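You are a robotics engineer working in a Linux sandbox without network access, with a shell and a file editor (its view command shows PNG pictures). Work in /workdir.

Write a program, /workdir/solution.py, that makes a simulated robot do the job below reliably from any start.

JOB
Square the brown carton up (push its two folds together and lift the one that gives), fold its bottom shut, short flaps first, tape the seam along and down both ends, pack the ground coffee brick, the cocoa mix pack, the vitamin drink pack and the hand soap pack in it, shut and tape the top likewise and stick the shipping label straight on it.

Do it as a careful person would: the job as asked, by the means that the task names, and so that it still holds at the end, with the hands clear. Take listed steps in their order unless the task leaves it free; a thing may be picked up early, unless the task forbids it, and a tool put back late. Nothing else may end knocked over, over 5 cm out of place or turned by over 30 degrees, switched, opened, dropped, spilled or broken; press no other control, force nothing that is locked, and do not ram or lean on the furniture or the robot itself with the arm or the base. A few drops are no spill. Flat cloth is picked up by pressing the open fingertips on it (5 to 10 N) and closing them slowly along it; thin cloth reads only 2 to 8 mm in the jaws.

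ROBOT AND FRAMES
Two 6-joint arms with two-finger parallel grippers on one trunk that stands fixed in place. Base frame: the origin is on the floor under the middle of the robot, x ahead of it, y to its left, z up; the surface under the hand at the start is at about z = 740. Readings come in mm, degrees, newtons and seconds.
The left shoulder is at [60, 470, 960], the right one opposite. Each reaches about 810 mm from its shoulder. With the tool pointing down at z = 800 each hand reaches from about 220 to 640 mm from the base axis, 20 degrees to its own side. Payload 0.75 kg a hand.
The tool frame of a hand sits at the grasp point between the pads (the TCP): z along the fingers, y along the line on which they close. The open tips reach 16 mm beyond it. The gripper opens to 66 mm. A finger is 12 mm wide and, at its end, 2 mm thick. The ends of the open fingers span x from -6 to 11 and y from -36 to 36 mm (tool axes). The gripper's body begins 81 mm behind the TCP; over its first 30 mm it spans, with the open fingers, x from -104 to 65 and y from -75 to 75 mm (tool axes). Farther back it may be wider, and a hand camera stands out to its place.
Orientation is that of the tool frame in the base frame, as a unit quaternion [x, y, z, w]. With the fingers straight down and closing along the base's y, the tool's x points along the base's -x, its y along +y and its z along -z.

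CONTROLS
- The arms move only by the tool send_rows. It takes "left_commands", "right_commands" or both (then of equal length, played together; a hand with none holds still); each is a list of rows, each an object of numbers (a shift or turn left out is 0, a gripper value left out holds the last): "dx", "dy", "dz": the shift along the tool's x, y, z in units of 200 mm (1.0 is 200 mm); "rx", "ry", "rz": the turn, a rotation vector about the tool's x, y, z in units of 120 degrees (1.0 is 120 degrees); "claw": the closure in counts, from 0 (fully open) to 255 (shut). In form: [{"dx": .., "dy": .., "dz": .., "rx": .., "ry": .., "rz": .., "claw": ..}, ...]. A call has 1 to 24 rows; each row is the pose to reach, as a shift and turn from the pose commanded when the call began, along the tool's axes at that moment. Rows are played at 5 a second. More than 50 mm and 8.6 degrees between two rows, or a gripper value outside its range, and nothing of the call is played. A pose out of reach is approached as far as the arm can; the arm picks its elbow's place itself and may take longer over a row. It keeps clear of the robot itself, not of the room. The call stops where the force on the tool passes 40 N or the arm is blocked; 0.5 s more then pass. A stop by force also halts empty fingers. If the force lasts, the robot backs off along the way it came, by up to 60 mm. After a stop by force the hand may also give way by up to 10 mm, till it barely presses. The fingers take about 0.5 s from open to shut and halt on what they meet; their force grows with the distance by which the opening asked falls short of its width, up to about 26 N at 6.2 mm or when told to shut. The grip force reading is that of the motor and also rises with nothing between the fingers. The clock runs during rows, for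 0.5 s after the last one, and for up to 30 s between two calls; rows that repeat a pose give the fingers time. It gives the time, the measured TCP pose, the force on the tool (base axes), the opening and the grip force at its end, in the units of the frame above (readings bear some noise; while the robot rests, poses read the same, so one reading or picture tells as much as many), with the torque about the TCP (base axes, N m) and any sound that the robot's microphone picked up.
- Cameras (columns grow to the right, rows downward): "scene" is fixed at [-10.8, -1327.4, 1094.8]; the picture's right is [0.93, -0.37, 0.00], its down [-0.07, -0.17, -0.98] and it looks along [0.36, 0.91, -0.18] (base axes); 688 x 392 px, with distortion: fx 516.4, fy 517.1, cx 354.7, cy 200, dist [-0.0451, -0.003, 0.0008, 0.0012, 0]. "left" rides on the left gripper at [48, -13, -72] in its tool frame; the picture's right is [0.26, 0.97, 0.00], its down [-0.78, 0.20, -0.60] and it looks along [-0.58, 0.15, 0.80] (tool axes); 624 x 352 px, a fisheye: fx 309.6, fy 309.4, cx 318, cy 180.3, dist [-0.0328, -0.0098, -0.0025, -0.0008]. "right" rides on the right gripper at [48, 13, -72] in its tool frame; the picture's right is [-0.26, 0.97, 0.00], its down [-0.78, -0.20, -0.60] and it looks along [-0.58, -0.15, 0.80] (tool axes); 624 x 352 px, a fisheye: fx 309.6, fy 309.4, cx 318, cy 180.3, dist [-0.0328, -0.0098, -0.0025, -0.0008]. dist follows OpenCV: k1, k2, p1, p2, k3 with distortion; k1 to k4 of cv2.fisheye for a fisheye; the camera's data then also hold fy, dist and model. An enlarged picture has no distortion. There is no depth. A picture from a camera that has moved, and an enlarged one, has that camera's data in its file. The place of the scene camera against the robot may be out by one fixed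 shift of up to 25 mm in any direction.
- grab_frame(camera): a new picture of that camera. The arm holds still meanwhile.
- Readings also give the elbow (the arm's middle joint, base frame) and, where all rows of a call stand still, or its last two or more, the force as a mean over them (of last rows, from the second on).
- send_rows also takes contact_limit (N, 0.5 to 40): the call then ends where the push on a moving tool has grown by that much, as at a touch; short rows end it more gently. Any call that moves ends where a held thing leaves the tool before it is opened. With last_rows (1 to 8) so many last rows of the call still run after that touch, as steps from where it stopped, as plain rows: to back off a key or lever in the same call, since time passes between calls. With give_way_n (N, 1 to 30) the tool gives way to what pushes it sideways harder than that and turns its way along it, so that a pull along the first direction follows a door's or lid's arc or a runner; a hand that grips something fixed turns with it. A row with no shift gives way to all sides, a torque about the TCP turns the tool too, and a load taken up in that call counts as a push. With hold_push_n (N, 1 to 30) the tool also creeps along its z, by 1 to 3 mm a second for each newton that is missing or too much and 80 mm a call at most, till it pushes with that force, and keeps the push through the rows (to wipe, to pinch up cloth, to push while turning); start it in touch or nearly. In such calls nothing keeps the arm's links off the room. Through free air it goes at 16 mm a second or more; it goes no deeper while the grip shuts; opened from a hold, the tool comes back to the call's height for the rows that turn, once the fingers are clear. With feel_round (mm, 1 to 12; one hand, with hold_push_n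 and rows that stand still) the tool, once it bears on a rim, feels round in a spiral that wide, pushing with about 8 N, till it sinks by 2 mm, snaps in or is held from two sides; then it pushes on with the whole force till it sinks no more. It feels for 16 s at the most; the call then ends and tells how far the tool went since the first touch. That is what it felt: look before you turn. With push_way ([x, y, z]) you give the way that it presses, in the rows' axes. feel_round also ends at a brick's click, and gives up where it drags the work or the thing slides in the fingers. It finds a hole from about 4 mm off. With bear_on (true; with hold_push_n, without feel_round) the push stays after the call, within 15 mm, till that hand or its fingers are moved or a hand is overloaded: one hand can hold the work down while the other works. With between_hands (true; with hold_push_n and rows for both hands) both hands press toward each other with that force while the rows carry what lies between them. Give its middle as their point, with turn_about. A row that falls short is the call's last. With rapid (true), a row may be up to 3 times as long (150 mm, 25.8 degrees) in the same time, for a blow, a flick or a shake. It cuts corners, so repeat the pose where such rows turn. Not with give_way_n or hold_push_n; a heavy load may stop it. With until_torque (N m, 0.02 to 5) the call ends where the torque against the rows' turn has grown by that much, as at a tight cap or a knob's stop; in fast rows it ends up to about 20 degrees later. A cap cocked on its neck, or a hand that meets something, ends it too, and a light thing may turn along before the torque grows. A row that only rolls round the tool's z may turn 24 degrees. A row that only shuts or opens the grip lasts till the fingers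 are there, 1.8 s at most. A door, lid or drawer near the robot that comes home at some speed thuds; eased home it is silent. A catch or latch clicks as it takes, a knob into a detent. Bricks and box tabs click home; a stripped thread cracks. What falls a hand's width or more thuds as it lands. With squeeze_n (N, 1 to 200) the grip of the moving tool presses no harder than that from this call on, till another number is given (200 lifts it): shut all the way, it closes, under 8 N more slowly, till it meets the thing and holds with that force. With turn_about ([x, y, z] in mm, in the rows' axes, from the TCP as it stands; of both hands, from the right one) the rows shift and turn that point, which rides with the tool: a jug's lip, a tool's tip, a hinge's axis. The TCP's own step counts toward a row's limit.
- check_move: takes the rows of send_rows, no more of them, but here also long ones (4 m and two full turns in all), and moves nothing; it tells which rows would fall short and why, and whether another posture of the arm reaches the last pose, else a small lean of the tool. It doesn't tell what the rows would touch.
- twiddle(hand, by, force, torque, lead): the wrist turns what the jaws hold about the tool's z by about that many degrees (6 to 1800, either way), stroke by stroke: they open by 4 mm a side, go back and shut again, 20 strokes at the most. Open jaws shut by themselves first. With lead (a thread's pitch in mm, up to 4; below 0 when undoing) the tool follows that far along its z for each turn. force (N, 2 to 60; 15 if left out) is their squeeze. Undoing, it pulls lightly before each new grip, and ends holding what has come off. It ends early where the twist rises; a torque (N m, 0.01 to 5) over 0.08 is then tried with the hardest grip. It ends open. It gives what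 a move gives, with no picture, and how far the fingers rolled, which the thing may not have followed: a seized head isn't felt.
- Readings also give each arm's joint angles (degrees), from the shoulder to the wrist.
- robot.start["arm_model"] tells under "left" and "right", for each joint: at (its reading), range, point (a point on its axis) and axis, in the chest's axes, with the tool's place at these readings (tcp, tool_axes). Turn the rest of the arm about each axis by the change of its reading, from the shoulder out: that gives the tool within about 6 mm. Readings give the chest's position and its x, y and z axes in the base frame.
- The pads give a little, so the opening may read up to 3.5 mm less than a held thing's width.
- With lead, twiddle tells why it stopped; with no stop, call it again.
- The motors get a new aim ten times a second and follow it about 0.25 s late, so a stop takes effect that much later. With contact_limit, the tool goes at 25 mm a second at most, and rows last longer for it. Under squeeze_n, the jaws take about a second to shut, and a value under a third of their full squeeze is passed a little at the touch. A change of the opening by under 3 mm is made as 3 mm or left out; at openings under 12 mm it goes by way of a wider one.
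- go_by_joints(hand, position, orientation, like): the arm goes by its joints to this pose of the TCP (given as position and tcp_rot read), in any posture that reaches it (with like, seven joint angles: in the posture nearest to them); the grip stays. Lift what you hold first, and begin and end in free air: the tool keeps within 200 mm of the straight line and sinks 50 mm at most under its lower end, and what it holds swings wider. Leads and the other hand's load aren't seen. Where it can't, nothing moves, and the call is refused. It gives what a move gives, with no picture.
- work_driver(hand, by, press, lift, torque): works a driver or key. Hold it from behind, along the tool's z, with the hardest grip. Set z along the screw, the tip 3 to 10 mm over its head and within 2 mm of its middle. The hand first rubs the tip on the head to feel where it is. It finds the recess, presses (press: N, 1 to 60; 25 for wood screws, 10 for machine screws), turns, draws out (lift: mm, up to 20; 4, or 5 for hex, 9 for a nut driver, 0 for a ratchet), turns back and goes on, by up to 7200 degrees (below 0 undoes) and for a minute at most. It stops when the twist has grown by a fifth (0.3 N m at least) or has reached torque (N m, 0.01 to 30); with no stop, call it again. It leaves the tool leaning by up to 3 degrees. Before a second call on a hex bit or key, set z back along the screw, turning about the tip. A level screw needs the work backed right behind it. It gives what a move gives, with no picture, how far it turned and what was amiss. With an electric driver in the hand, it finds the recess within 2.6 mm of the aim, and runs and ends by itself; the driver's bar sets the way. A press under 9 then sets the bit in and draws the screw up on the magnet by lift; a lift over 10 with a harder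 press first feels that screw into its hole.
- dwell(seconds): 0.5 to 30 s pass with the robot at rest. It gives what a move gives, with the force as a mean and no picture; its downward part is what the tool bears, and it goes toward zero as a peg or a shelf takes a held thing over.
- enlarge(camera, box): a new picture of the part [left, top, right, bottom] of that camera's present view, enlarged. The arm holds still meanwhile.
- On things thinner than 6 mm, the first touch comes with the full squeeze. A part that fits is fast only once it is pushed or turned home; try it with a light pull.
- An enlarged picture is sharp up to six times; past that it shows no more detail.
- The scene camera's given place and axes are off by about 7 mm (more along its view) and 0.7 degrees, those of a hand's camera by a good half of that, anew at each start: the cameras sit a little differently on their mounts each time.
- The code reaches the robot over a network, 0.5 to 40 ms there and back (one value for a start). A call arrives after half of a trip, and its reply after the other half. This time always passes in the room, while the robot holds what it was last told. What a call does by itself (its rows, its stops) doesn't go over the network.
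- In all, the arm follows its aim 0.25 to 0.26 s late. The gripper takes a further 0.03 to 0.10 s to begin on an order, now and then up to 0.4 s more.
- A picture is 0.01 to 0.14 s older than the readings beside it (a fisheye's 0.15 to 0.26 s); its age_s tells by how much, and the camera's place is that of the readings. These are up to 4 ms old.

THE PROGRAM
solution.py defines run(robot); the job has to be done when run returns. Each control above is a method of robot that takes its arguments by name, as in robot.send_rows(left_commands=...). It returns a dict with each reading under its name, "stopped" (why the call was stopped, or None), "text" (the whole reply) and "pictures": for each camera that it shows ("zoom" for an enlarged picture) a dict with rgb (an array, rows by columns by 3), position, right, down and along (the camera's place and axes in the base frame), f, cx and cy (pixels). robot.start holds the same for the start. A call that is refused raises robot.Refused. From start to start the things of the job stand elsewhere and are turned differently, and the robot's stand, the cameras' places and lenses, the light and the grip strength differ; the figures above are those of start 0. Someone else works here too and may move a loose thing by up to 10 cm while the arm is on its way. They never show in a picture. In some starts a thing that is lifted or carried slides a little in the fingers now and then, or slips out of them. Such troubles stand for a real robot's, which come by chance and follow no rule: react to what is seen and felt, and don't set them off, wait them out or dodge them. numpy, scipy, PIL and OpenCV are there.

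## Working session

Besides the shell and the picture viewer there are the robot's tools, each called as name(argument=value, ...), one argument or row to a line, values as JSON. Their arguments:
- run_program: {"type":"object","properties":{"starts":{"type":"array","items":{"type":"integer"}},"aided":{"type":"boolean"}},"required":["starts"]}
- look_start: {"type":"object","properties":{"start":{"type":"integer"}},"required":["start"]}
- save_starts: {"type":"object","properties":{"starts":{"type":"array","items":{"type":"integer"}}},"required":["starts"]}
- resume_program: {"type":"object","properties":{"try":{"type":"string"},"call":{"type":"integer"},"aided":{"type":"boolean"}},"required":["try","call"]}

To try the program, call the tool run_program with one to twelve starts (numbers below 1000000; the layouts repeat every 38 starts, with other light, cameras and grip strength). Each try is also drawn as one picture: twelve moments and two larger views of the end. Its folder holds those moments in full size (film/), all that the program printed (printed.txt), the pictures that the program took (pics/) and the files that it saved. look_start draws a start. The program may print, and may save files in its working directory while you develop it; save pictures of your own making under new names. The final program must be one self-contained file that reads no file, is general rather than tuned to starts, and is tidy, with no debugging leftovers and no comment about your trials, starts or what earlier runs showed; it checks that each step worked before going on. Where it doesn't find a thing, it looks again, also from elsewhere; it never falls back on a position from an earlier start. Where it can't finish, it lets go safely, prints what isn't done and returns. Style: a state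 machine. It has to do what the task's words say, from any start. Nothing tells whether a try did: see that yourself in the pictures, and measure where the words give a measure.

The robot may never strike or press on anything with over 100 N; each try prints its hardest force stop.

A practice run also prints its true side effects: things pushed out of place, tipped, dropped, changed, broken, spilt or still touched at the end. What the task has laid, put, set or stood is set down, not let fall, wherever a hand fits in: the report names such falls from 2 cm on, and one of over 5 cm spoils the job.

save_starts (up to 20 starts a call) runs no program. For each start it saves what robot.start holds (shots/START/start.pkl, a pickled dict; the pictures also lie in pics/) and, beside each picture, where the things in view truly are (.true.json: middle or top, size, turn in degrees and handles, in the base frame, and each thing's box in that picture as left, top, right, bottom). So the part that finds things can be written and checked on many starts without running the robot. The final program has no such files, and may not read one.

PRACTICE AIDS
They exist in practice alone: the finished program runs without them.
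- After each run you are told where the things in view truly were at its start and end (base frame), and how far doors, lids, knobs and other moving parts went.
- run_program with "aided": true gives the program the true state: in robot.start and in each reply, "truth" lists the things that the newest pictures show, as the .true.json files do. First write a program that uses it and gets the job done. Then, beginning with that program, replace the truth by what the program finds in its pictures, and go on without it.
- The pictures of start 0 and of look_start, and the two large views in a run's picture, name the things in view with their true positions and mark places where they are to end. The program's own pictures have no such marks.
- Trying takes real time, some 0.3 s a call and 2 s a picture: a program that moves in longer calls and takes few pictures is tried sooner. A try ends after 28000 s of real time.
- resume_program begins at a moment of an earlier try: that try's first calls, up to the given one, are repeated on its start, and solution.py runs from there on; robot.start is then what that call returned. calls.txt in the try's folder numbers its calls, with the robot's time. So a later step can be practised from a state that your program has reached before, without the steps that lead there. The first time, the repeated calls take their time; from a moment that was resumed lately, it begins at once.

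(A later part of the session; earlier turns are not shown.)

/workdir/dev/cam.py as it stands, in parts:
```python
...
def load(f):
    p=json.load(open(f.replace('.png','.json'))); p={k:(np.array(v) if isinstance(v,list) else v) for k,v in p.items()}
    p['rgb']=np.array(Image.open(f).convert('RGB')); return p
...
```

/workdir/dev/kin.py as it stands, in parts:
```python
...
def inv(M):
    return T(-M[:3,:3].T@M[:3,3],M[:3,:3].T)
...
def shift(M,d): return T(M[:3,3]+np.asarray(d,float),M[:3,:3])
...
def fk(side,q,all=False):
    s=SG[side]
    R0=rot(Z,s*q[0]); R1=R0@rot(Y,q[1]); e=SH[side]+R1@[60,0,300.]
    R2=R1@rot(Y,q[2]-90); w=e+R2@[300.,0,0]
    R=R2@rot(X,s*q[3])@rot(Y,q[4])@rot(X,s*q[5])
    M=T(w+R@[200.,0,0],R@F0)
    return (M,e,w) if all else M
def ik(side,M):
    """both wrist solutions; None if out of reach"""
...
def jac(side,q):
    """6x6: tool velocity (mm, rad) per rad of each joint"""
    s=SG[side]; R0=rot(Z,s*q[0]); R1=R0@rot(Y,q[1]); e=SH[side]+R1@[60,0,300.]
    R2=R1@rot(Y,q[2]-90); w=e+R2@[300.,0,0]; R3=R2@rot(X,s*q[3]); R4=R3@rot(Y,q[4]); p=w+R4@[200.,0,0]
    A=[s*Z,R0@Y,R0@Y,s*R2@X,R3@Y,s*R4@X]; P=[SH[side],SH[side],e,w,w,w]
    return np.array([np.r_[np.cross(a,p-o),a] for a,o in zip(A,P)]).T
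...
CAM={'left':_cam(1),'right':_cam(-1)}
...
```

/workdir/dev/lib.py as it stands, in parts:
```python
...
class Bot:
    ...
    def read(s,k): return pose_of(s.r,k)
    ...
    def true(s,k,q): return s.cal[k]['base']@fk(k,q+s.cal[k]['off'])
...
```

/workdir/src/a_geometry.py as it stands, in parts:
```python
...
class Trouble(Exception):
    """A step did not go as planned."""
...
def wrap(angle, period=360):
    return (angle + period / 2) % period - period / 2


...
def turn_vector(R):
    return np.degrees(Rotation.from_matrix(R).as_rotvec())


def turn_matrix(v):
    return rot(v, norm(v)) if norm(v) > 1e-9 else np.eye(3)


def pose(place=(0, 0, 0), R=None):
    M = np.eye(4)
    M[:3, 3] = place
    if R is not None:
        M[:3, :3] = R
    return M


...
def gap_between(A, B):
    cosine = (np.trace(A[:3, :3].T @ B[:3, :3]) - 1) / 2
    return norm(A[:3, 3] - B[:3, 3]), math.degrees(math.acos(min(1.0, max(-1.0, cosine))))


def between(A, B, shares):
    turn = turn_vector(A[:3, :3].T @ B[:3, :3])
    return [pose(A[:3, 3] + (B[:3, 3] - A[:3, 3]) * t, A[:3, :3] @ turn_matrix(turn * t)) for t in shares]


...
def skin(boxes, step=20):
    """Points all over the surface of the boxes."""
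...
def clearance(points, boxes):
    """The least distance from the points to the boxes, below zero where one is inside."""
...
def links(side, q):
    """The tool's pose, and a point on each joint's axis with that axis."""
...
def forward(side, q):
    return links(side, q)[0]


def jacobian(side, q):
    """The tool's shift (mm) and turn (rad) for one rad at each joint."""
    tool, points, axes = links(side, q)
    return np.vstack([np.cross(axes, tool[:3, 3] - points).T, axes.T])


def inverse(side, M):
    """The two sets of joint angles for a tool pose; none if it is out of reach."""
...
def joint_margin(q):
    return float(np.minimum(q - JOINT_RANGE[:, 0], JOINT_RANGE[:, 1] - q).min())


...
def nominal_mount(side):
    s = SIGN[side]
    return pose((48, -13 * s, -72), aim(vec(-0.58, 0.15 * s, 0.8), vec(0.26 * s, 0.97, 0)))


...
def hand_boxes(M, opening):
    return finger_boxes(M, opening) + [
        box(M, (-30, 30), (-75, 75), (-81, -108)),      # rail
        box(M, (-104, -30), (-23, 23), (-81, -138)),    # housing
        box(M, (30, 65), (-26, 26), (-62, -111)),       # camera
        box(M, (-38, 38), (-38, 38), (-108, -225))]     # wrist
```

```bash
cd /workdir; cat an/cal1.py an/cal2.py an/cal3.py; cat an/layouts.py; python3 an/layouts.py; ls shots/18 shots/18/pics; tail -5 runs/045*/calls.txt
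```

```text
import sys; sys.path.insert(0,'/workdir/dev')
from lib import *
from cam import *
from scipy.optimize import least_squares
from scipy.ndimage import map_coordinates, gaussian_filter
L=pickle.load(open('/workdir/runs/015_start18/log.pkl','rb'))
C=T([420,-135,740],rot(Z,-90))
def zt(a): return 7+np.clip((a+110)/150,0,1)*5.3
def segs():
    S=[]
    def seg(a0,b0,a1,b1): S.append(np.array([[a0,b0,zt(a0)],[a1,b1,zt(a1)]]))
    # counter-clockwise: inside on the left
    seg(-105,-123,34,-123); seg(46,-127,255,-127); seg(260,-45,260,45); seg(255,127,46,127); seg(34,123,-105,123); seg(-110,45,-110,-45)
    seg(257,-125,257,-55);seg(257,55,257,125);seg(-107,121,-107,52);seg(-107,-52,-107,-121)
    seg(37,-120,37,-55);seg(43,-55,43,-120);seg(37,55,37,120);seg(43,120,43,55)
    return S
def pts(S,step=6):
    P=[];D=[];I=[]
    for i,s in enumerate(S):
        n=int(np.linalg.norm(s[1]-s[0])/step)+1
        for t in (np.arange(n)+.5)/n: P.append(s[0]+t*(s[1]-s[0])); D.append(unit(s[1]-s[0])); I.append(i)
    return ap(C,np.array(P)),np.array(D)@C[:3,:3].T,np.array(I)
def moved(p,x):
    R=Rot.from_rotvec(np.radians(x[3:])).as_matrix()@camR(p)
    return dict(p,position=p['position']+x[:3],right=R[:,0],down=R[:,1],along=R[:,2])
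masks={}
for k in SIDES:
    m=np.percentile([l['p']['rgb'].max(2) for l in L if l['k']==k],75,axis=0)<115
    masks[k]=cv2.dilate(m.astype(np.uint8),np.ones((9,9)))
def measure(p,g,mask,P,D,R):
    uv=project(p,P); t=project(p,P+D)-uv; t/=np.linalg.norm(t,axis=1,keepdims=True); n=np.stack([-t[:,1],t[:,0]],1)
    s=np.arange(-R-1,R+1.01,.5); Q=uv[:,None]+s[None,:,None]*n[:,None]
    v=sum(map_coordinates(g,[Q[...,1]+k*t[:,1:2],Q[...,0]+k*t[:,0:1]],order=1,mode='nearest') for k in(-1,0,1))/3
    bad=map_coordinates(mask,[Q[...,1],Q[...,0]],order=0,cval=1)>0
    d=(v[:,:-2]-v[:,2:]); d[bad[:,1:-1]]=0
    j=np.clip(d.argmax(1),1,d.shape[1]-2); i=np.arange(len(j)); a,b,c=d[i,j-1],d[i,j],d[i,j+1]
    off=s[1:-1][j]+.25*np.clip((a-c)/np.minimum(a-2*b+c,-1e-9),-1,1)
    ok=(b>6)&~bad[:,len(s)//2]&(a!=0)&(c!=0)
    return uv+off[:,None]*n,n,ok
if __name__=='__main__':
    P,D,I=pts(segs()); out=[]; ims=[]
    for l in L:
        p=l['p']; rgb=p['rgb'].astype(np.float32); g=gaussian_filter(rgb[...,1],.6); x=np.zeros(6)
        for R in(30,30,18,10,6,4,3,3):
            use=(I<10)|(R<7)
            m,n,ok=measure(moved(p,x),g,masks[l['k']],P,D,R); ok&=use
            f=lambda x:np.r_[((project(moved(p,x),P[ok])-m[ok])*n[ok]).sum(1),x[:3]*R/60,x[3:]*R/100]
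            x=least_squares(f,x,loss='cauchy',f_scale=R/6).x
        r=((project(moved(p,x),P)-m)*n).sum(1)
        out.append(dict(x=x,m=m,n=n,ok=ok)); print(l['k'][0],x,ok.sum(),round(np.median(abs(r[ok])),2),np.round(np.delete(l['r'][l['k']+'_joint angles'],2)).astype(int))
    pickle.dump(out,open('/workdir/an/cal1.pkl','wb'))
    for i in(0,3,45,66):
        p=moved(L[i]['p'],out[i]['x']); ims.append(ortho(p,ap(C,[75,0,11]),C[:3,0],-C[:3,1],420,300,.5,25))
    Image.fromarray(np.vstack([np.hstack(ims[:2]),np.hstack(ims[2:])])).save('/workdir/pics/s.png')
from cal1 import *
np.set_printoptions(precision=2)
O=pickle.load(open('/workdir/an/cal1.pkl','rb'))
P,D,I=pts(segs())
def grav(k,q):
    """gravity torque shape at the joints (N m) for assumed masses"""
    M,e,w=fk(k,q,True); s=SG[k]; R0=rot(Z,s*q[0]); R2=R0@rot(Y,q[1]+q[2]-90); R3=R2@rot(X,s*q[3])
    A=[s*Z,R0@Y,R0@Y,s*R2@X,R3@Y,s*M[:3,2]]; Pt=[SH[k],SH[k],e,w,w,w]
    ms=[(1,.8,SH[k]*.35+e*.65),(2,.75,e*.45+w*.55),(5,.9,ap(M,[-8,0,-125]))]
    return np.array([sum(m*9.81*A[j]@np.cross((c-Pt[j])/1000,-Z) for i,m,c in ms if i>=j) for j in range(6)])
def se(x): return T(x[:3],Rot.from_rotvec(np.radians(x[3:])).as_matrix())
for k in SIDES:
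    idx=[i for i,l in enumerate(L) if l['k']==k]
    Q=[];Cm=[];Cr=[];W=[]
    for i in idx:
        r=L[i]['r']; q0=np.delete(r[k+'_joint angles'],2); q=min(ik(k,pose_of(r,k)) or [q0],key=lambda q:abs(q-q0).sum()); Q.append(q0 if abs(q-q0).max()>.3 else q*.5+q0*.5)
        p=moved(L[i]['p'],O[i]['x']); Cm.append(T(p['position'],camR(p))); Cr.append(inv(pose_of(r,k))@T(L[i]['p']['position'],camR(L[i]['p'])))
    Q=np.array(Q); G=np.array([grav(k,q) for q in Q]); C0=Cr[0]
    print(k,'cam in tool',C0[:3,3],np.std([c[:3,3] for c in Cr],0),rv(C0[:3,:3].T@CAM[k][:3,:3]))
    for name,use in (('offsets',[0]),('+flex',[0,1]),('+play',[0,2]),('+flex+play',[0,1,2]),('+flex+play+gain',[0,1,2,3]),('+flex+play+base',[0,1,2,4]),('all',[0,1,2,3,4])):
        def model(x):
            a=np.zeros((5,6)); a[use]=x[6:].reshape(-1,6)
            return [se(a[4])@fk(k,q+a[0]+a[1]*g+a[2]*np.tanh(g/.05)+a[3]*q/100)@C0@se(x[:6]) for q,g in zip(Q,G)]
        def res(x):
            r=[]
            for A,B in zip(model(x),Cm):
                tgt=ap(inv(B),[420,-200,750]); r.append(np.r_[(ap(A,tgt)-[420,-200,750])*2,rv(A[:3,:3]@B[:3,:3].T)*4])
            return np.r_[np.ravel(r),x*.03]
        s=least_squares(res,np.zeros(6+6*len(use)),loss='soft_l1',f_scale=2); r=s.fun[:6*len(Q)].reshape(-1,6)/[2,2,2,4,4,4]
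        print(' ',name,'median|err|',np.median(abs(r),0),'max',abs(r).max(0)); print('    cam',s.x[:6],*s.x[6:].reshape(-1,6))
from cal1 import *
np.set_printoptions(precision=2)
O=pickle.load(open('/workdir/an/cal1.pkl','rb'))
def se(x): return T(x[:3],Rot.from_rotvec(np.radians(x[3:])).as_matrix())
out={}
for k in SIDES:
    idx=[i for i,l in enumerate(L) if l['k']==k]
    Q=[np.delete(L[i]['r'][k+'_joint angles'],2) for i in idx]; Cm=[T(p['position'],camR(p)) for p in [moved(L[i]['p'],O[i]['x']) for i in idx]]
    B0=T(SH[k])
    def res(x):
        r=[]; base=B0@se(x[12:18])@inv(B0)
        for q,B in zip(Q,Cm):
            A=base@fk(k,q+x[6:12])@CAM[k]@se(x[:6])
            tgt=ap(inv(B),[420,-200,750]); r.append(np.r_[(ap(A,tgt)-[420,-200,750])*2,rv(A[:3,:3]@B[:3,:3].T)*4])
        return np.r_[np.ravel(r),x/np.r_[3,3,3,.4,.4,.4,[3]*6,4,4,4,.5,.5,.5]]
    s=least_squares(res,np.zeros(18),loss='cauchy',f_scale=1.5); r=s.fun[:6*len(Q)].reshape(-1,6)/[2,2,2,4,4,4]; x=s.x
    print(k,np.median(abs(r),0),x[:6],x[6:12],x[12:]); print(np.round(np.linalg.norm(r[:,:3],axis=1),1))
    out[k]=dict(off=x[6:12],base=B0@se(x[12:18])@inv(B0),cam=CAM[k]@se(x[:6]))
pickle.dump(out,open('/workdir/dev/cal18.pkl','wb'))
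import json,glob,numpy as np,cv2
S=0.36
ims=[]
for n in range(20):
    th={}
    for f in glob.glob(f'shots/{n}/pics/*.true.json'):
        for t in json.load(open(f))['things']: th[t['name']]=t
    im=np.full((230,400,3),255,np.uint8)
    px=lambda p:(int((450-p[1])*S),int((760-p[0])*S))
    def box(c,yaw,a0,a1,b0,b1,col,f=1):
        y=np.radians(yaw); u=np.array([np.cos(y),np.sin(y)]); v=np.array([-u[1],u[0]])
        P=np.array([px(np.array(c[:2])+a*u+b*v) for a,b in((a0,b0),(a1,b0),(a1,b1),(a0,b1))])
        cv2.fillPoly(im,[P],col) if f<0 else cv2.polylines(im,[P],True,col,1)
    for x in range(200,800,100): cv2.line(im,px((x,450)),px((x,-660)),(225,)*3)
    for y in range(-600,500,100): cv2.line(im,px((130,y)),px((760,y)),(225 if y else 150,)*3)
    for k,t in th.items():
        if k=='brown carton': box(t['centre'],t['yaw'],-110,260,-127,127,(60,120,180))
        col={'ground':(0,200,230),'cocoa':(160,0,120),'vitamin':(0,120,255),'hand':(0,170,0),'label':(60,60,60),'red':(0,0,255)}.get(k.split()[0])
        if col: s=t['size']; box(t['centre'],t['yaw'],-s[0]/2,s[0]/2,-s[1]/2,s[1]/2,col,-1 if 'gun' not in k else 1)
        if 'gun' in k: cv2.circle(im,px(t['handles'][0]),3,col,-1)
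    cv2.putText(im,str(n),(3,18),0,0.6,(0,0,0),2); cv2.rectangle(im,(0,0),(399,229),(0,0,0)); ims.append(im)
cv2.imwrite('pics/s.png',np.vstack([np.hstack(ims[i:i+4]) for i in range(0,20,4)]))
shots/18:
pics
start.pkl

shots/18/pics:
000_left.json
000_left.png
000_left.true.json
000_right.json
000_right.png
000_right.true.json
000_scene.json
000_scene.png
000_scene.true.json
123 189.3 s send_rows
124 191.8 s send_rows
125 191.9 s grab_frame
126 191.9 s enlarge
127 192.2 s grab_frame
```

View /workdir/pics/s.png

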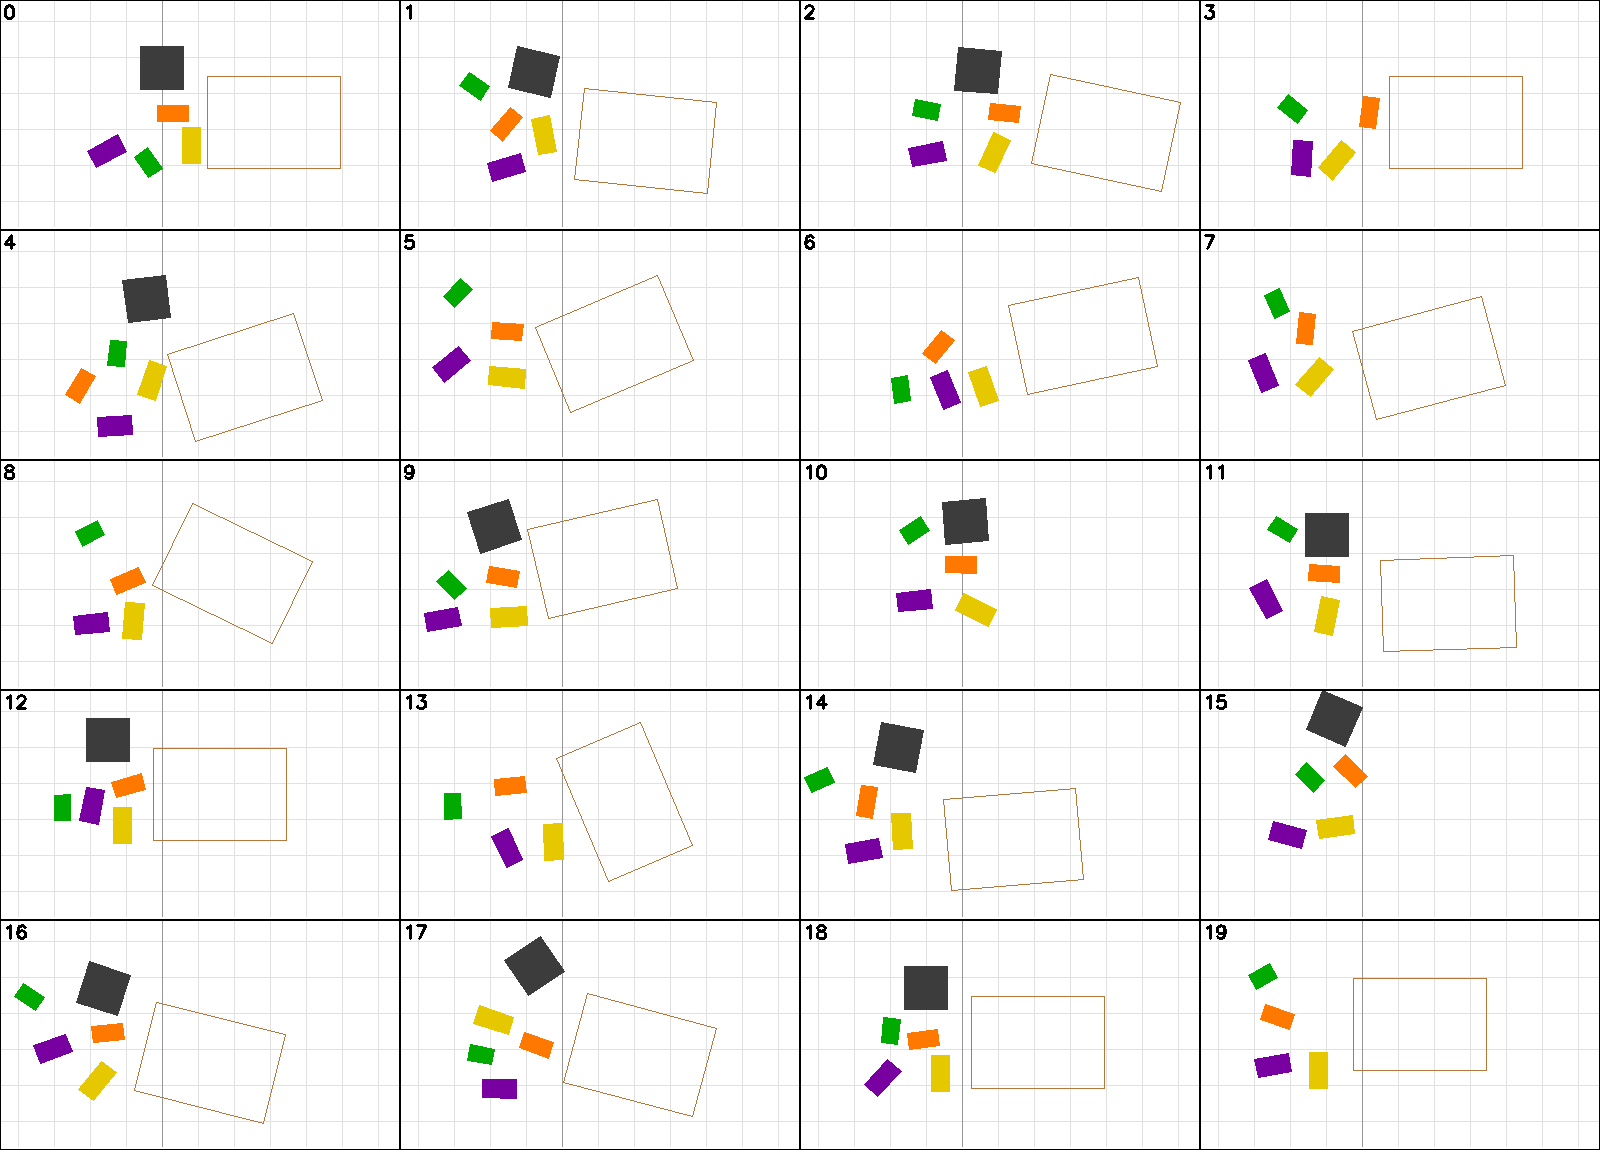

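```bash
cd /workdir; python3 - <<'E'
import json,glob
for n in (18,3):
    th={}
    for f in glob.glob(f'shots/{n}/pics/*.true.json'):
        for t in json.load(open(f))['things']: th[t['name']]=t
    for k,t in th.items():
        if n==18 or 'centre' in t: print(n,{a:b for a,b in t.items() if a not in('box',)})
E
sed -i "s/    for k,t in th.items():\n        M=flat/XX/" an/design.py
python3 - <<'E'
s=open('/workdir/an/design.py').read()
s=s.replace("    for k,t in th.items():\n        M=flat","    for k,t in th.items():\n        if 'centre' not in t: continue\n        M=flat")
open('/workdir/an/design.py','w').write(s)
E
time python3 an/design.py
```

```text
18 {'name': 'brown carton', 'centre': [420.0, -135.0, 742.0], 'size': [220.0, 101.0, 4.0], 'yaw': -90.0, 'tilt': 0, 'foot_top_z': [740.0, 743.0]}
18 {'name': 'ground coffee brick', 'centre': [335.0, 60.0, 760.0], 'size': [100.0, 52.0, 40.0], 'yaw': 0.0, 'tilt': 0, 'foot_top_z': [740.0, 780.0]}
18 {'name': 'brown carton inside', 'top': [375.0, -135.0, 818.0], 'size': [208.0, 138.0], 'yaw': -90.0}
18 {'name': 'cocoa mix pack', 'centre': [321.0, 220.0, 758.0], 'size': [95.0, 52.0, 36.0], 'yaw': 137.0, 'tilt': 0, 'foot_top_z': [740.0, 776.0]}
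18 {'name': 'vitamin drink pack', 'centre': [428.0, 107.0, 755.0], 'size': [85.0, 45.0, 30.0], 'yaw': -84.0, 'tilt': 0, 'foot_top_z': [740.0, 770.0]}
18 {'name': 'hand soap pack', 'centre': [451.0, 198.0, 755.0], 'size': [70.0, 45.0, 30.0], 'yaw': 174.0, 'tilt': 0, 'foot_top_z': [740.0, 770.0]}
18 {'name': 'shipping label', 'centre': [545.0, 100.0, 815.0], 'size': [76.0, 114.0, 0.0], 'yaw': -90.0, 'tilt': 0, 'foot_top_z': [814.0, 816.0]}
18 {'name': 'brown carton front bottom flap', 'centre': [331.0, -135.0, 742.0], 'handles': [[301.0, -99.0, 742.0]], 'moves': 'turns', 'axis': [0.0, 1.0, 0.0], 'pivot': [369.0, -135.0, 742.0], 'now': 0.0, 'shut_open': [90.0, 0.0]}
18 {'name': 'brown carton left bottom flap', 'centre': [335.0, -100.0, 748.0], 'handles': [[305.0, -124.0, 749.0]], 'moves': 'turns', 'axis': [0.0, -1.0, 0.03], 'pivot': [373.0, -100.0, 748.0], 'now': 0.0, 'shut_open': [90.0, 0.0]}
18 {'name': 'label feeder', 'centre': [571.0, 100.0, 777.0], 'size': [120.0, 118.0, 75.0], 'yaw': -90.0, 'tilt': 0, 'foot_top_z': [740.0, 815.0]}
18 {'name': 'brown carton left wall', 'centre': [420.0, -100.0, 748.0], 'moves': 'turns', 'axis': [-1.0, 0.0, 0.0], 'pivot': [420.0, -175.0, 749.0], 'now': 2.0, 'shut_open': [90.0, 0.0]}
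18 {'name': 'brown carton back bottom flap', 'centre': [331.0, -285.0, 751.0], 'handles': [[302.0, -320.0, 751.0]], 'moves': 'turns', 'axis': [0.0, -1.0, 0.0], 'pivot': [369.0, -285.0, 751.0], 'now': 0.0, 'shut_open': [90.0, 0.0]}
18 {'name': 'brown carton back wall', 'centre': [420.0, -285.0, 751.0], 'moves': 'turns', 'axis': [-1.0, 0.0, 0.0], 'pivot': [420.0, -395.0, 749.0], 'now': 178.0, 'shut_open': [90.0, 0.0]}
18 {'name': 'brown carton right bottom flap', 'centre': [335.0, -320.0, 744.0], 'handles': [[305.0, -296.0, 744.0]], 'moves': 'turns', 'axis': [0.0, 1.0, -0.03], 'pivot': [373.0, -320.0, 744.0], 'now': -0.0, 'shut_open': [90.0, 0.0]}
18 {'name': 'brown carton left top flap', 'centre': [505.0, -100.0, 748.0], 'handles': [[535.0, -100.0, 748.0]], 'moves': 'turns', 'axis': [0.0, 1.0, -0.03], 'pivot': [467.0, -100.0, 748.0], 'now': 0.0, 'shut_open': [90.0, 0.0]}
18 {'name': 'brown carton front top flap', 'centre': [509.0, -135.0, 742.0], 'handles': [[539.0, -135.0, 742.0]], 'moves': 'turns', 'axis': [0.0, -1.0, 0.0], 'pivot': [471.0, -135.0, 742.0], 'now': 0.0, 'shut_open': [90.0, 0.0]}
3 {'name': 'brown carton', 'centre': [420.0, -185.0, 742.0], 'size': [220.0, 101.0, 4.0], 'yaw': -90.0, 'tilt': 0, 'foot_top_z': [740.0, 743.0]}
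3 {'name': 'ground coffee brick', 'centre': [315.0, 70.0, 760.0], 'size': [100.0, 52.0, 40.0], 'yaw': 140.0, 'tilt': 0, 'foot_top_z': [740.0, 780.0]}
3 {'name': 'cocoa mix pack', 'centre': [320.0, 167.0, 758.0], 'size': [95.0, 52.0, 36.0], 'yaw': -4.0, 'tilt': 0, 'foot_top_z': [740.0, 776.0]}
3 {'name': 'vitamin drink pack', 'centre': [447.0, -21.0, 755.0], 'size': [85.0, 45.0, 30.0], 'yaw': -7.0, 'tilt': 0, 'foot_top_z': [740.0, 770.0]}
3 {'name': 'hand soap pack', 'centre': [457.0, 192.0, 755.0], 'size': [70.0, 45.0, 30.0], 'yaw': -129.0, 'tilt': 0, 'foot_top_z': [740.0, 770.0]}
3 {'name': 'shipping label', 'centre': [545.0, 50.0, 815.0], 'size': [76.0, 114.0, 0.0], 'yaw': -90.0, 'tilt': 0, 'foot_top_z': [814.0, 816.0]}
3 {'name': 'brown carton left wall', 'centre': [420.0, -150.0, 748.0], 'moves': 'turns', 'axis': [-1.0, 0.0, 0.0], 'pivot': [420.0, -225.0, 749.0], 'now': 2.0, 'shut_open': [90.0, 0.0]}
3 {'name': 'brown carton left bottom flap', 'centre': [335.0, -150.0, 748.0], 'handles': [[305.0, -174.0, 749.0]], 'moves': 'turns', 'axis': [0.0, -1.0, 0.03], 'pivot': [373.0, -150.0, 748.0], 'now': 0.0, 'shut_open': [90.0, 0.0]}
3 {'name': 'brown carton front bottom flap', 'centre': [331.0, -185.0, 742.0], 'handles': [[301.0, -149.0, 742.0]], 'moves': 'turns', 'axis': [0.0, 1.0, 0.0], 'pivot': [369.0, -185.0, 742.0], 'now': 0.0, 'shut_open': [90.0, 0.0]}
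3 {'name': 'brown carton left top flap', 'centre': [505.0, -150.0, 748.0], 'handles': [[535.0, -150.0, 748.0]], 'moves': 'turns', 'axis': [0.0, 1.0, -0.03], 'pivot': [467.0, -150.0, 748.0], 'now': 0.0, 'shut_open': [90.0, 0.0]}
3 {'name': 'brown carton front top flap', 'centre': [509.0, -185.0, 742.0], 'handles': [[539.0, -185.0, 742.0]], 'moves': 'turns', 'axis': [0.0, -1.0, 0.0], 'pivot': [471.0, -185.0, 742.0], 'now': 0.0, 'shut_open': [90.0, 0.0]}
3 {'name': 'brown carton back wall', 'centre': [420.0, -335.0, 751.0], 'moves': 'turns', 'axis': [-1.0, 0.0, 0.0], 'pivot': [420.0, -445.0, 749.0], 'now': 178.0, 'shut_open': [90.0, 0.0]}
3 {'name': 'brown carton back bottom flap', 'centre': [331.0, -335.0, 751.0], 'handles': [[301.0, -371.0, 751.0]], 'moves': 'turns', 'axis': [0.0, -1.0, 0.0], 'pivot': [369.0, -335.0, 751.0], 'now': 0.0, 'shut_open': [90.0, 0.0]}
3 {'name': 'brown carton back top flap', 'centre': [509.0, -335.0, 751.0], 'handles': [[539.0, -335.0, 751.0]], 'moves': 'turns', 'axis': [0.0, 1.0, 0.0], 'pivot': [471.0, -335.0, 751.0], 'now': 0.0, 'shut_open': [90.0, 0.0]}
3 {'name': 'brown carton right wall', 'centre': [420.0, -370.0, 744.0], 'moves': 'turns', 'axis': [-1.0, 0.0, 0.0], 'pivot': [420.0, -295.0, 743.0], 'now': 2.0, 'shut_open': [90.0, 0.0]}Traceback (most recent call last):
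  File "/workdir/an/design.py", line 14, in <module>
    M=flat_pose(*t['centre'][:2],t['yaw'],0)
                                 ~^^^^^^^
KeyError: 'yaw'

real	0m0.709s
user	0m0.676s
sys	0m0.186s
```

```bash
cd /workdir; sed -i "s/if 'centre' not in t: continue/if 'centre' not in t or 'yaw' not in t: continue/" an/design.py; time python3 an/design.py; ls runs/020_start18 runs/023_start18 | head -40
```

```text
18
6 rms 0.9996099139106887 per layout [1.  1.  1.1 1.  1.  1.  1.  1.  1.  1.  1.  1.  1.  1.  1.  1.  1.  1. ]
left (2, -16, 147, 71, 57, -27) [ 243.9  340.3 1009. ] [ 6.9 -4.  -6. ]
left (52, 35, 67, -8, 71, 103) [378.4  17.6 979.9] [ 4.1  5.2 -7.5]
left (74, 34, 81, -67, 93, -102) [ 323.7   47.2 1048.6] [ 3.8  5.  -7.8]
left (65, 17, 97, -53, 23, -106) [ 347.3   17.9 1068.4] [ 0.8 -4.  -9.1]
left (43, 41, 59, 29, 96, -8) [ 350.9  110.4 1003.6] [ 0.2 -5.1 -8.6]
left (14, 10, 110, 46, 37, 152) [ 512.8  320.8 1013.2] [-2.7 -5.4 -8. ]
right (42, 7, 109, 37, 50, 17) [ 273.3 -148.2 1021.5] [ 5.2  3.6 -7.7]
right (-38, 27, 99, 50, 107, 11) [ 385.1 -599.8 1027.5] [ 1.5  5.7 -8.1]
right (49, 36, 64, 8, 73, 136) [411.   -6.7 997.9] [-1.6 -4.3 -8.9]
right (47, 19, 104, -58, 92, -82) [ 409.2 -289.3 1049.8] [ 0.7 -5.  -8.6]
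right (37, -33, 160, -86, 37, -17) [ 274.2 -454.6 1015. ] [ 6.3  4.7 -6.2]
right (-11, 9, 111, 36, 55, 132) [ 499.7 -484.8 1000.2] [-3.7  3.6 -8.5]
8 rms 0.8387652014371307 per layout [0.9 0.8 0.9 0.8 0.8 0.8 0.9 0.8 0.8 0.9 0.8 0.8 0.9 0.8 0.8 0.8 0.8 0.8]
left (17, 37, 65, 64, 102, 57) [ 480.   205.2 1099. ] [-3.  -4.2 -8.6]
left (71, 43, 58, -40, 110, -27) [ 274.    77.1 1026.8] [ 5.2  0.6 -8.5]
left (74, 34, 81, -67, 93, -102) [ 323.7   47.2 1048.6] [ 3.8  5.  -7.8]
left (65, 17, 97, -53, 23, -106) [ 347.3   17.9 1068.4] [ 0.8 -4.  -9.1]
left (43, 41, 59, 29, 96, -8) [ 350.9  110.4 1003.6] [ 0.2 -5.1 -8.6]
left (14, 10, 110, 46, 37, 152) [ 512.8  320.8 1013.2] [-2.7 -5.4 -8. ]
left (52, 35, 67, -8, 71, 103) [378.4  17.6 979.9] [ 4.1  5.2 -7.5]
left (2, -16, 147, 71, 57, -27) [ 243.9  340.3 1009. ] [ 6.9 -4.  -6. ]
right (79, 14, 117, -88, 75, -91) [ 262.7  -99.8 1058.8] [ 6.8 -2.7 -6.8]
right (-39, -2, 129, 37, 78, -41) [ 257.7 -548.2  995.5] [ 6.4  2.7 -7.2]
right (31, 35, 64, 14, 90, 120) [ 484.5 -139.1 1004.6] [-3.6 -4.7 -8. ]
right (47, 19, 104, -58, 92, -82) [ 409.2 -289.3 1049.8] [ 0.7 -5.  -8.6]
right (37, -33, 160, -86, 37, -17) [ 274.2 -454.6 1015. ] [ 6.3  4.7 -6.2]
right (-11, 9, 111, 36, 55, 132) [ 499.7 -484.8 1000.2] [-3.7  3.6 -8.5]
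right (36, 30, 73, 37, 82, 0) [ 365.2 -136.2 1032.8] [ 2.4  5.6 -8. ]
right (60, 17, 101, -49, 22, -83) [ 381.2  -72.6 1028.9] [-0.   5.8 -8.1]
runs/020_start18:
calls.txt
film
film.png
hist.pkl
out.txt
pics
printed.txt
solution.py
v_006_z.png
v_019_z.png
v_026_z.png
v_034_z.png

runs/023_start18:
calls.txt
film
film.png
hist.pkl
out.txt
pics
printed.txt
solution.py
v_044_z.png
v_048_z.png
real	1m28.278s
user	1m20.842s
sys	0m7.592s
```

```bash
cd /workdir; cat > src/c_rig.py <<'E'


# ---------------------------------------------------------------------------------------------
# The arms
# ---------------------------------------------------------------------------------------------

FRICTION = vec(0.2, 0.88, 0.62, 0.33, 0.35, 0.25)   # degrees by which a joint trails its command
STIFFNESS = vec(2.8, 4.5, 4.3, 0.9, 1.45, 0.25)     # N m for a degree
OPEN, SHUT = 66.0, 0.0
ROW_LENGTH, ROW_TURN, ROW_JOINT_TURN, ROWS_PER_CALL = 49.0, 8.5, 10.0, 24
LONGEST_REACH = 598.0


class Stopped(Trouble):
    """The robot ended a move early."""


def tool_pose(side, q, errors):
    """The true tool pose; errors: six joint offsets, the shoulder's shift, the camera's shift and turn."""
    return shift(forward(side, q + errors[:6]), errors[6:9])


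def camera_pose(side, q, errors):
    return tool_pose(side, q, errors) @ nominal_mount(side) @ pose(errors[9:12], turn_matrix(errors[12:15]))


class Arm:
    """What is known of one arm: its readings, its errors and what it was last told."""

    def __init__(self, side, reply):
        self.side = side
        self.errors = np.zeros(15)
        self.trim = np.zeros(6)     # added to the joint goals so that the arm comes to rest on them
        self.drift = np.zeros(6)    # the way each joint last turned, -1 to 1
        self.forces = []            # (force, point of the tool) that the arm is to exert
        self.held = []              # boxes of what it carries, in the tool's frame
        self.opening = OPEN
        self.read(reply)
        self.rest_here()

    def read(self, reply):
        side = self.side
        self.reported = pose(reply[side + "_position"], Rotation.from_quat(reply[side + "_tcp_rot"]).as_matrix())
        q = np.delete(np.array(reply[side + "_joint angles"], float), 2)
        J = np.radians(jacobian(side, q)[:3])
        miss = self.reported[:3, 3] - forward(side, q)[:3, 3]
        self.q = q + np.clip(J.T @ np.linalg.solve(J @ J.T + np.eye(3), miss), -0.1, 0.1)
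        self.force = np.array(reply.get(side + "_mean force", reply[side + "_wrist_force"]), float)
        self.width = reply[side + "_grip_width"]

    def rest_here(self):
        """Takes the present pose for the commanded one, as the robot does after a stop."""
        self.commanded = self.reported
        self.goal_q = self.q.copy()
        self.aimed_q = self.goal_q + self.trim

    def tool(self, q=None):
        return tool_pose(self.side, self.q if q is None else q, self.errors)

    def goal(self):
        return self.tool(self.goal_q)

    def lag(self):
        return self.tool()[:3, 3] - self.goal()[:3, 3]

    def postures(self, M):
        return [q - self.errors[:6] for q in inverse(self.side, shift(M, -self.errors[6:9]))]

    def follow(self, poses, q):
        """The joint angles for a row of poses, each as near as can be to those before."""
        track = []
        for M in poses:
            options = [q + wrap(option - q) for option in self.postures(M)]
            if not options:
                raise Trouble(f"the {self.side} arm cannot reach {M[:3, 3].round()}")
            q = min(options, key=lambda option: np.abs(option - q).sum())
            if joint_margin(q) < 2:
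                raise Trouble(f"the {self.side} arm meets a joint's limit at {M[:3, 3].round()}")
            track.append(q)
        return track

    def command(self, q):
        """The pose to command so that the soft joints come to q and exert the wanted forces."""
        aimed = q + self.trim
        self.drift = np.clip(self.drift + (aimed - self.aimed_q) / 0.12, -1, 1)
        self.goal_q, self.aimed_q = q, aimed
        R = self.tool(q)[:3, :3]
        wrench = sum((np.r_[force, np.cross(R @ point, force)] for force, point in self.forces), np.zeros(6))
        torques = jacobian(self.side, q + self.errors[:6]).T @ wrench / 1000
        return forward(self.side, aimed + self.drift * FRICTION + torques / STIFFNESS)

    def boxes(self, q=None, opening=None):
        """The hand, what it carries, and the forearm."""
        q = self.q if q is None else q
        M = self.tool(q)
        joints = links(self.side, q + self.errors[:6])[1] + self.errors[6:9]
        carried = [(M @ place, half) for place, half in self.held]
        return hand_boxes(M, self.opening if opening is None else opening) + carried + [rod(joints[2], joints[3], 38)]


def other(side):
    return RIGHT if side == LEFT else LEFT


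def listed(poses):
    return poses if isinstance(poses, list) else [poses]


class Rig:
    """Moves the two arms in true base coordinates."""

    def __init__(self, robot):
        self.robot = robot
        self.arms = {side: Arm(side, robot.start) for side in SIDES}
        self.heard = []

    def __getitem__(self, side):
        return self.arms[side]

    def call(self, name, **arguments):
        try:
            reply = getattr(self.robot, name)(**arguments)
        except self.robot.Refused as refusal:
            raise Trouble(f"{name} was refused: {refusal}") from refusal
        if "left_position" in reply:
            for arm in self.arms.values():
                arm.read(reply)
        self.heard += [line for line in reply["text"].split("\n") if line.startswith("heard")]
        return reply

    def wake(self, side):
        """A short move by joints, after which the commanded pose is known."""
        arm = self[side]
        M = shift(arm.reported, 10 * Z)
        self.call("go_by_joints", hand=side, position=M[:3, 3].tolist(), like=np.insert(arm.q, 2, 0).tolist(),
                  orientation=Rotation.from_matrix(M[:3, :3]).as_quat().tolist())
        arm.rest_here()

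    def play(self, tracks, openings=None, **options):
        """Plays joint goals, one a row. An opening is one value or a list with one for each row."""
        count = max(len(track) for track in tracks.values())
        steps = {side: [] for side in tracks}
        last = {side: self[side].commanded for side in tracks}
        row, short = 0, False
        while row < count or short:
            short = False
            for side, track in tracks.items():
                M = self[side].command(track[min(row, len(track) - 1)])
                length, turn = gap_between(last[side], M)
                excess = max(length / ROW_LENGTH, turn / ROW_TURN)
                if excess > 1:
                    M, short = between(last[side], M, [1 / excess])[0], True
                wanted = listed((openings or {}).get(side, [None]))
                steps[side].append((M, wanted[min(row, len(wanted) - 1)]))
                last[side] = M
            row += 1
        for first in range(0, row, ROWS_PER_CALL):
            self.send({side: steps[side][first:first + ROWS_PER_CALL] for side in tracks}, options)

    def send(self, steps, options):
        commands = {}
        for side, poses in steps.items():
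            arm, rows = self[side], []
            for M, opening in poses:
                D = inv(arm.commanded) @ M
                row = dict(zip(("dx", "dy", "dz", "rx", "ry", "rz"),
                               np.r_[D[:3, 3] / 200, turn_vector(D[:3, :3]) / 120].tolist()))
                if opening is not None:
                    arm.opening = float(np.clip(opening, SHUT, OPEN))
                    row["claw"] = 255 * (1 - arm.opening / OPEN)
                rows.append(row)
            commands[side + "_commands"] = rows
        reply = self.call("send_rows", **commands, **options)
        for side, poses in steps.items():
            self[side].commanded = poses[-1][0]
            if reply["stopped"]:
                self[side].rest_here()
        if reply["stopped"]:
            raise Stopped(reply["stopped"])

    def move(self, ways, step=30, turn=6.5, openings=None, **options):
        """Straight lines through the poses of each side, by step mm and turn degrees a row at most."""
        ways = {side: listed(way) for side, way in ways.items()}
        tracks = {side: [self[side].goal_q] for side in ways}
        for leg in range(max(len(way) for way in ways.values())):
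            ends = {side: (self[side].tool(tracks[side][-1]), way[min(leg, len(way) - 1)]) for side, way in ways.items()}
            gaps = np.array([gap_between(*pair) for pair in ends.values()])
            count = max(1, math.ceil((gaps / (step, turn)).max() - 1e-3))
            for _ in range(3):
                shares = np.arange(1, count + 1) / count
                legs = {side: self[side].follow(between(*ends[side], shares), tracks[side][-1]) for side in ways}
                fastest = max(np.abs(np.diff([tracks[side][-1]] + legs[side], axis=0)).max() for side in ways)
                if fastest < 1.5 * ROW_JOINT_TURN:
                    break
                count *= 2
            for side in ways:
                tracks[side] += legs[side]
        self.play({side: track[1:] for side, track in tracks.items()}, openings, **options)

    def swing(self, routes, step=36, openings=None):
        """Straight lines in joint space through the postures of each side."""
        fine, rows = {}, {}
        for side, route in routes.items():
            corners = [self[side].goal_q] + list(route)
            fine[side] = np.concatenate([np.linspace(a, b, 25) for a, b in zip(corners, corners[1:])])
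            tools = [self[side].tool(q) for q in fine[side]]
            costs = np.array([gap_between(A, B) for A, B in zip(tools, tools[1:])]) / (step, step / 5)
            joints = np.abs(np.diff(fine[side], axis=0)).max(1) / ROW_JOINT_TURN
            rows[side] = np.r_[0, np.cumsum(np.maximum(costs.max(1), joints) + 1e-9)]
        count = max(1, math.ceil(max(r[-1] for r in rows.values())))
        shares = np.arange(1, count + 1) / count
        self.play({side: list(np.column_stack([np.interp(shares * rows[side][-1], rows[side], joint)
                                               for joint in fine[side].T])) for side in routes}, openings)

    def stay(self, sides, rows=1, openings=None, **options):
        self.play({side: [self[side].goal_q] * rows for side in sides}, openings, **options)

    def grip(self, side, opening, rows=2, **options):
        self.stay([side], rows, {side: opening}, **options)

    def settle(self, *sides, within=1.5):
        """Trims the commands till the tools rest on their goals. For hands that touch nothing."""
        for _ in range(3):
            off = []
            for side in sides:
                arm = self[side]
                now, goal = arm.tool(), arm.goal()
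                length, turn = gap_between(now, goal)
                if length > within or turn > within / 1.5:
                    weights = vec(1, 1, 1, 150, 150, 150)
                    miss = np.r_[goal[:3, 3] - now[:3, 3], np.radians(turn_vector(goal[:3, :3] @ now[:3, :3].T))]
                    J = jacobian(side, arm.goal_q) * weights[:, None]
                    change = np.degrees(np.linalg.solve(J.T @ J + 30**2 * np.eye(6), J.T @ (miss * weights)))
                    arm.trim = np.clip(arm.trim + change, -4, 4)
                    off.append(side)
            if not off:
                return
            self.stay(off)

    def picture(self, side):
        return self.call("grab_frame", camera=side)["pictures"][side]
E
cat > build.sh <<'E'
#!/bin/bash
cd /workdir; cat src/[a-z]_*.py > dev/job.py; python3 -c "import ast;ast.parse(open('/workdir/dev/job.py').read())"; wc -l dev/job.py
E
chmod +x build.sh; ./build.sh
cat > dev/exp.py <<'E'
import pickle, time
from job import *
np.set_printoptions(precision=1,suppress=True,linewidth=160)
SURVEY=[((14,10,110,46,37,152),(49,36,64,8,73,136)),((52,35,67,-8,71,103),(-11,9,111,36,55,132)),((43,41,59,29,96,-8),(-38,27,99,50,107,11)),
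        ((2,-16,147,71,57,-27),(42,7,109,37,50,17)),((74,34,81,-67,93,-102),(47,19,104,-58,92,-82)),((65,17,97,-53,23,-106),(37,-33,160,-86,37,-17)),
        ((17,37,65,64,102,57),(36,30,73,37,82,0)),((20,10,100,0,50,20),(10,10,100,0,50,10))]
def run(robot):
    rig=Rig(robot); log=dict(views=[],moves=[],truth={},start={k:v for k,v in robot.start.items()},wake={})
    def note(tag):
        for k in SIDES: a=rig[k]; log['moves'].append(dict(tag=tag,side=k,q=a.q.copy(),goal=a.goal_q.copy(),cmd=a.commanded.copy(),drift=a.drift.copy(),trim=a.trim.copy(),rep=a.reported.copy(),force=a.force))
    for k in SIDES:
        M=shift(rig[k].reported,10*Z); rig.wake(k); log['wake'][k]=(M,rig[k].reported.copy())
    for pair in SURVEY:
        rig.swing({k:[vec(*q)] for k,q in zip(SIDES,pair)}); note('swing')
        rig.call('dwell',seconds=0.5); note('dwell')
        for k in SIDES:
            r=rig.call('grab_frame',camera=k); log['views'].append(dict(side=k,q=rig[k].q.copy(),qs={s:rig[s].q.copy() for s in SIDES},pic=r['pictures'][k]))
            for t in r.get('truth',[]): log['truth'][t['name']]=t
    for d in (-25*Z,25*Z,-25*X,25*X):
        rig.move({k:shift(rig[k].goal(),d) for k in SIDES},12); note('move'); rig.settle(*SIDES); note('settle')
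    print(r['clock'])
    pickle.dump(log,open('log.pkl','wb'))
E
python3 - <<'E'
import sys; sys.path.insert(0,'/workdir/dev')
import kin, job, exp, numpy as np
from job import *
rng=np.random.default_rng(0)
for k in SIDES:
    q=rng.uniform(10,70,6); print(abs(kin.fk(k,q)-forward(k,q)).max(),abs(kin.jac(k,q)-jacobian(k,q)).max(),abs(np.array(kin.ik(k,kin.fk(k,q)))-inverse(k,forward(k,q))).max(),abs(kin.CAM[k]-nominal_mount(k)).max())
import pickle
S=[tuple(np.array(q,float) for q in p) for p in exp.SURVEY]
def chk(A,B):
    zs=[];cs=[]
    for t in np.linspace(0,1,15):
        q=[a+(b-a)*t for a,b in zip(A,B)]; bx=[hand_boxes(forward(k,x),66)+[rod(*links(k,x)[1][2:4],38)] for k,x in zip(SIDES,q)]
        P=[skin(b,40) for b in bx]; zs.append([p[:,2].min() for p in P]+[p[:,0].max() for p in P]); cs.append(clearance(P[0],bx[1]))
    zs=np.array(zs); return zs.min(0)[:2],zs.max(0)[2:],round(min(cs))
for A,B in zip(S,S[1:]): print(chk(A,B))
for n in range(20):
    s=pickle.load(open(f'/workdir/shots/{n}/start.pkl','rb')); print(n,chk([np.delete(s[k+'_joint angles'],2) for k in SIDES],S[0]),s['left_position'],s['right_position'])
E
```

```text
501 dev/job.py
Traceback (most recent call last):
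  File "<stdin>", line 6, in <module>
ValueError: operands could not be broadcast together with shapes (2,6) (0,) 
```

```bash
cd /workdir; cat > /tmp/t.py <<'E'
import sys; sys.path.insert(0,'/workdir/dev')
import kin, job, exp, numpy as np
from job import *
rng=np.random.default_rng(0)
for k in SIDES:
    q=rng.uniform(30,70,6); print(abs(kin.fk(k,q)-forward(k,q)).max(),abs(kin.jac(k,q)-jacobian(k,q)).max(),abs(np.array(kin.ik(k,kin.fk(k,q)))-inverse(k,forward(k,q))).max(),abs(kin.CAM[k]-nominal_mount(k)).max()*100)
import pickle
S=[tuple(np.array(q,float) for q in p) for p in exp.SURVEY]
def chk(A,B):
    zs=[];cs=[]
    for t in np.linspace(0,1,15):
        q=[a+(b-a)*t for a,b in zip(A,B)]; bx=[hand_boxes(forward(k,x),66)+[rod(*links(k,x)[1][2:4],38)] for k,x in zip(SIDES,q)]
        P=[skin(b,40) for b in bx]; zs.append([p[:,2].min() for p in P]+[p[:,0].max() for p in P]); cs.append(clearance(P[0],bx[1]))
    zs=np.array(zs); return zs.min(0)[:2].round(),zs.max(0)[2:].round(),round(min(cs))
for A,B in zip(S,S[1:]): print(chk(A,B))
for n in range(20):
    s=pickle.load(open(f'/workdir/shots/{n}/start.pkl','rb')); print(n,*chk([np.delete(s[k+'_joint angles'],2) for k in SIDES],S[0]),s['left_position'],s['right_position'],s['chest position'])
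E
python3 /tmp/t.py
```

```text
1.4210854715202004e-13 1.1368683772161603e-13 1.8474111129762605e-13 0.47288350774786475
1.7053025658242404e-13 1.7053025658242404e-13 5.684341886080802e-14 0.47288350774786475
(array([889., 895.]), array([536., 568.]), 223)
(array([886., 887.]), array([512., 522.]), 396)
(array([892., 889.]), array([520., 546.]), 339)
(array([866., 879.]), array([403., 463.]), 106)
(array([919., 918.]), array([409., 464.]), 106)
(array([888., 916.]), array([616., 533.]), 184)
(array([919., 918.]), array([616., 590.]), 184)
0 [909. 901.] [539. 507.] 170 [352.0, 38.3, 991.9] [379.6, -288.7, 1071.9] [-0.1, 0.0, 960.0]
1 [909. 901.] [535. 490.] 205 [373.8, 187.8, 1006.5] [373.2, -189.1, 999.1] [0.0, -0.1, 960.0]
2 [909. 901.] [535. 508.] 207 [289.8, 17.7, 1046.4] [348.4, -386.3, 1046.7] [0.1, -0.2, 960.1]
3 [909. 901.] [535. 493.] 103 [280.8, 74.4, 1079.6] [376.7, -180.8, 997.2] [-0.1, -0.1, 960.0]
4 [909. 901.] [535. 482.] 150 [342.9, 88.6, 999.0] [356.3, -219.5, 1053.5] [-0.0, -0.0, 960.0]
5 [909. 901.] [535. 475.] 118 [319.1, 154.1, 1051.8] [331.0, -126.0, 1053.1] [-0.1, -0.0, 960.0]
6 [909. 901.] [535. 477.] 117 [288.3, 34.0, 1037.8] [337.5, -247.1, 1052.4] [-0.1, 0.0, 959.9]
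7 [909. 901.] [535. 497.] 134 [261.4, 125.4, 1076.7] [384.2, -164.8, 983.4] [0.2, 0.0, 960.1]
8 [909. 901.] [535. 475.] 174 [368.0, 198.9, 1041.0] [327.7, -133.3, 1001.0] [-0.2, 0.1, 960.1]
9 [909. 901.] [535. 475.] 138 [400.1, 248.8, 1006.1] [289.0, -27.0, 1066.9] [0.0, 0.1, 959.8]
10 [909. 901.] [535. 485.] 104 [284.9, 55.4, 1078.9] [362.4, -209.4, 1035.8] [0.0, 0.1, 960.0]
11 [909. 901.] [535. 475.] 124 [321.7, 148.3, 1017.8] [326.7, -136.1, 1019.6] [0.1, 0.1, 960.2]
12 [909. 901.] [535. 475.] 127 [365.3, 204.3, 986.4] [283.5, -62.5, 1072.5] [-0.0, -0.0, 959.9]
13 [909. 901.] [535. 522.] 142 [277.1, 86.0, 1077.4] [412.0, -211.3, 983.7] [0.1, 0.1, 960.0]
14 [909. 901.] [585. 475.] 221 [478.7, 333.7, 973.6] [280.6, -73.4, 1038.0] [0.1, -0.2, 959.9]
15 [909. 901.] [535. 475.] 141 [328.2, 133.5, 1029.1] [312.5, -167.6, 1044.9] [0.0, -0.1, 959.9]
16 [909. 901.] [535. 475.] 179 [364.5, 264.6, 1028.9] [280.9, -71.7, 1045.8] [-0.1, 0.0, 960.1]
17 [909. 901.] [535. 475.] 121 [335.9, 111.6, 1001.0] [317.3, -156.9, 1072.2] [0.1, -0.2, 959.9]
18 [909. 901.] [538. 491.] 218 [427.2, 235.4, 986.2] [373.9, -186.7, 1023.0] [-0.2, -0.1, 959.9]
19 [909. 901.] [556. 508.] 215 [447.0, 278.0, 1000.3] [399.7, -121.9, 970.7] [0.1, 0.0, 959.8]
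```

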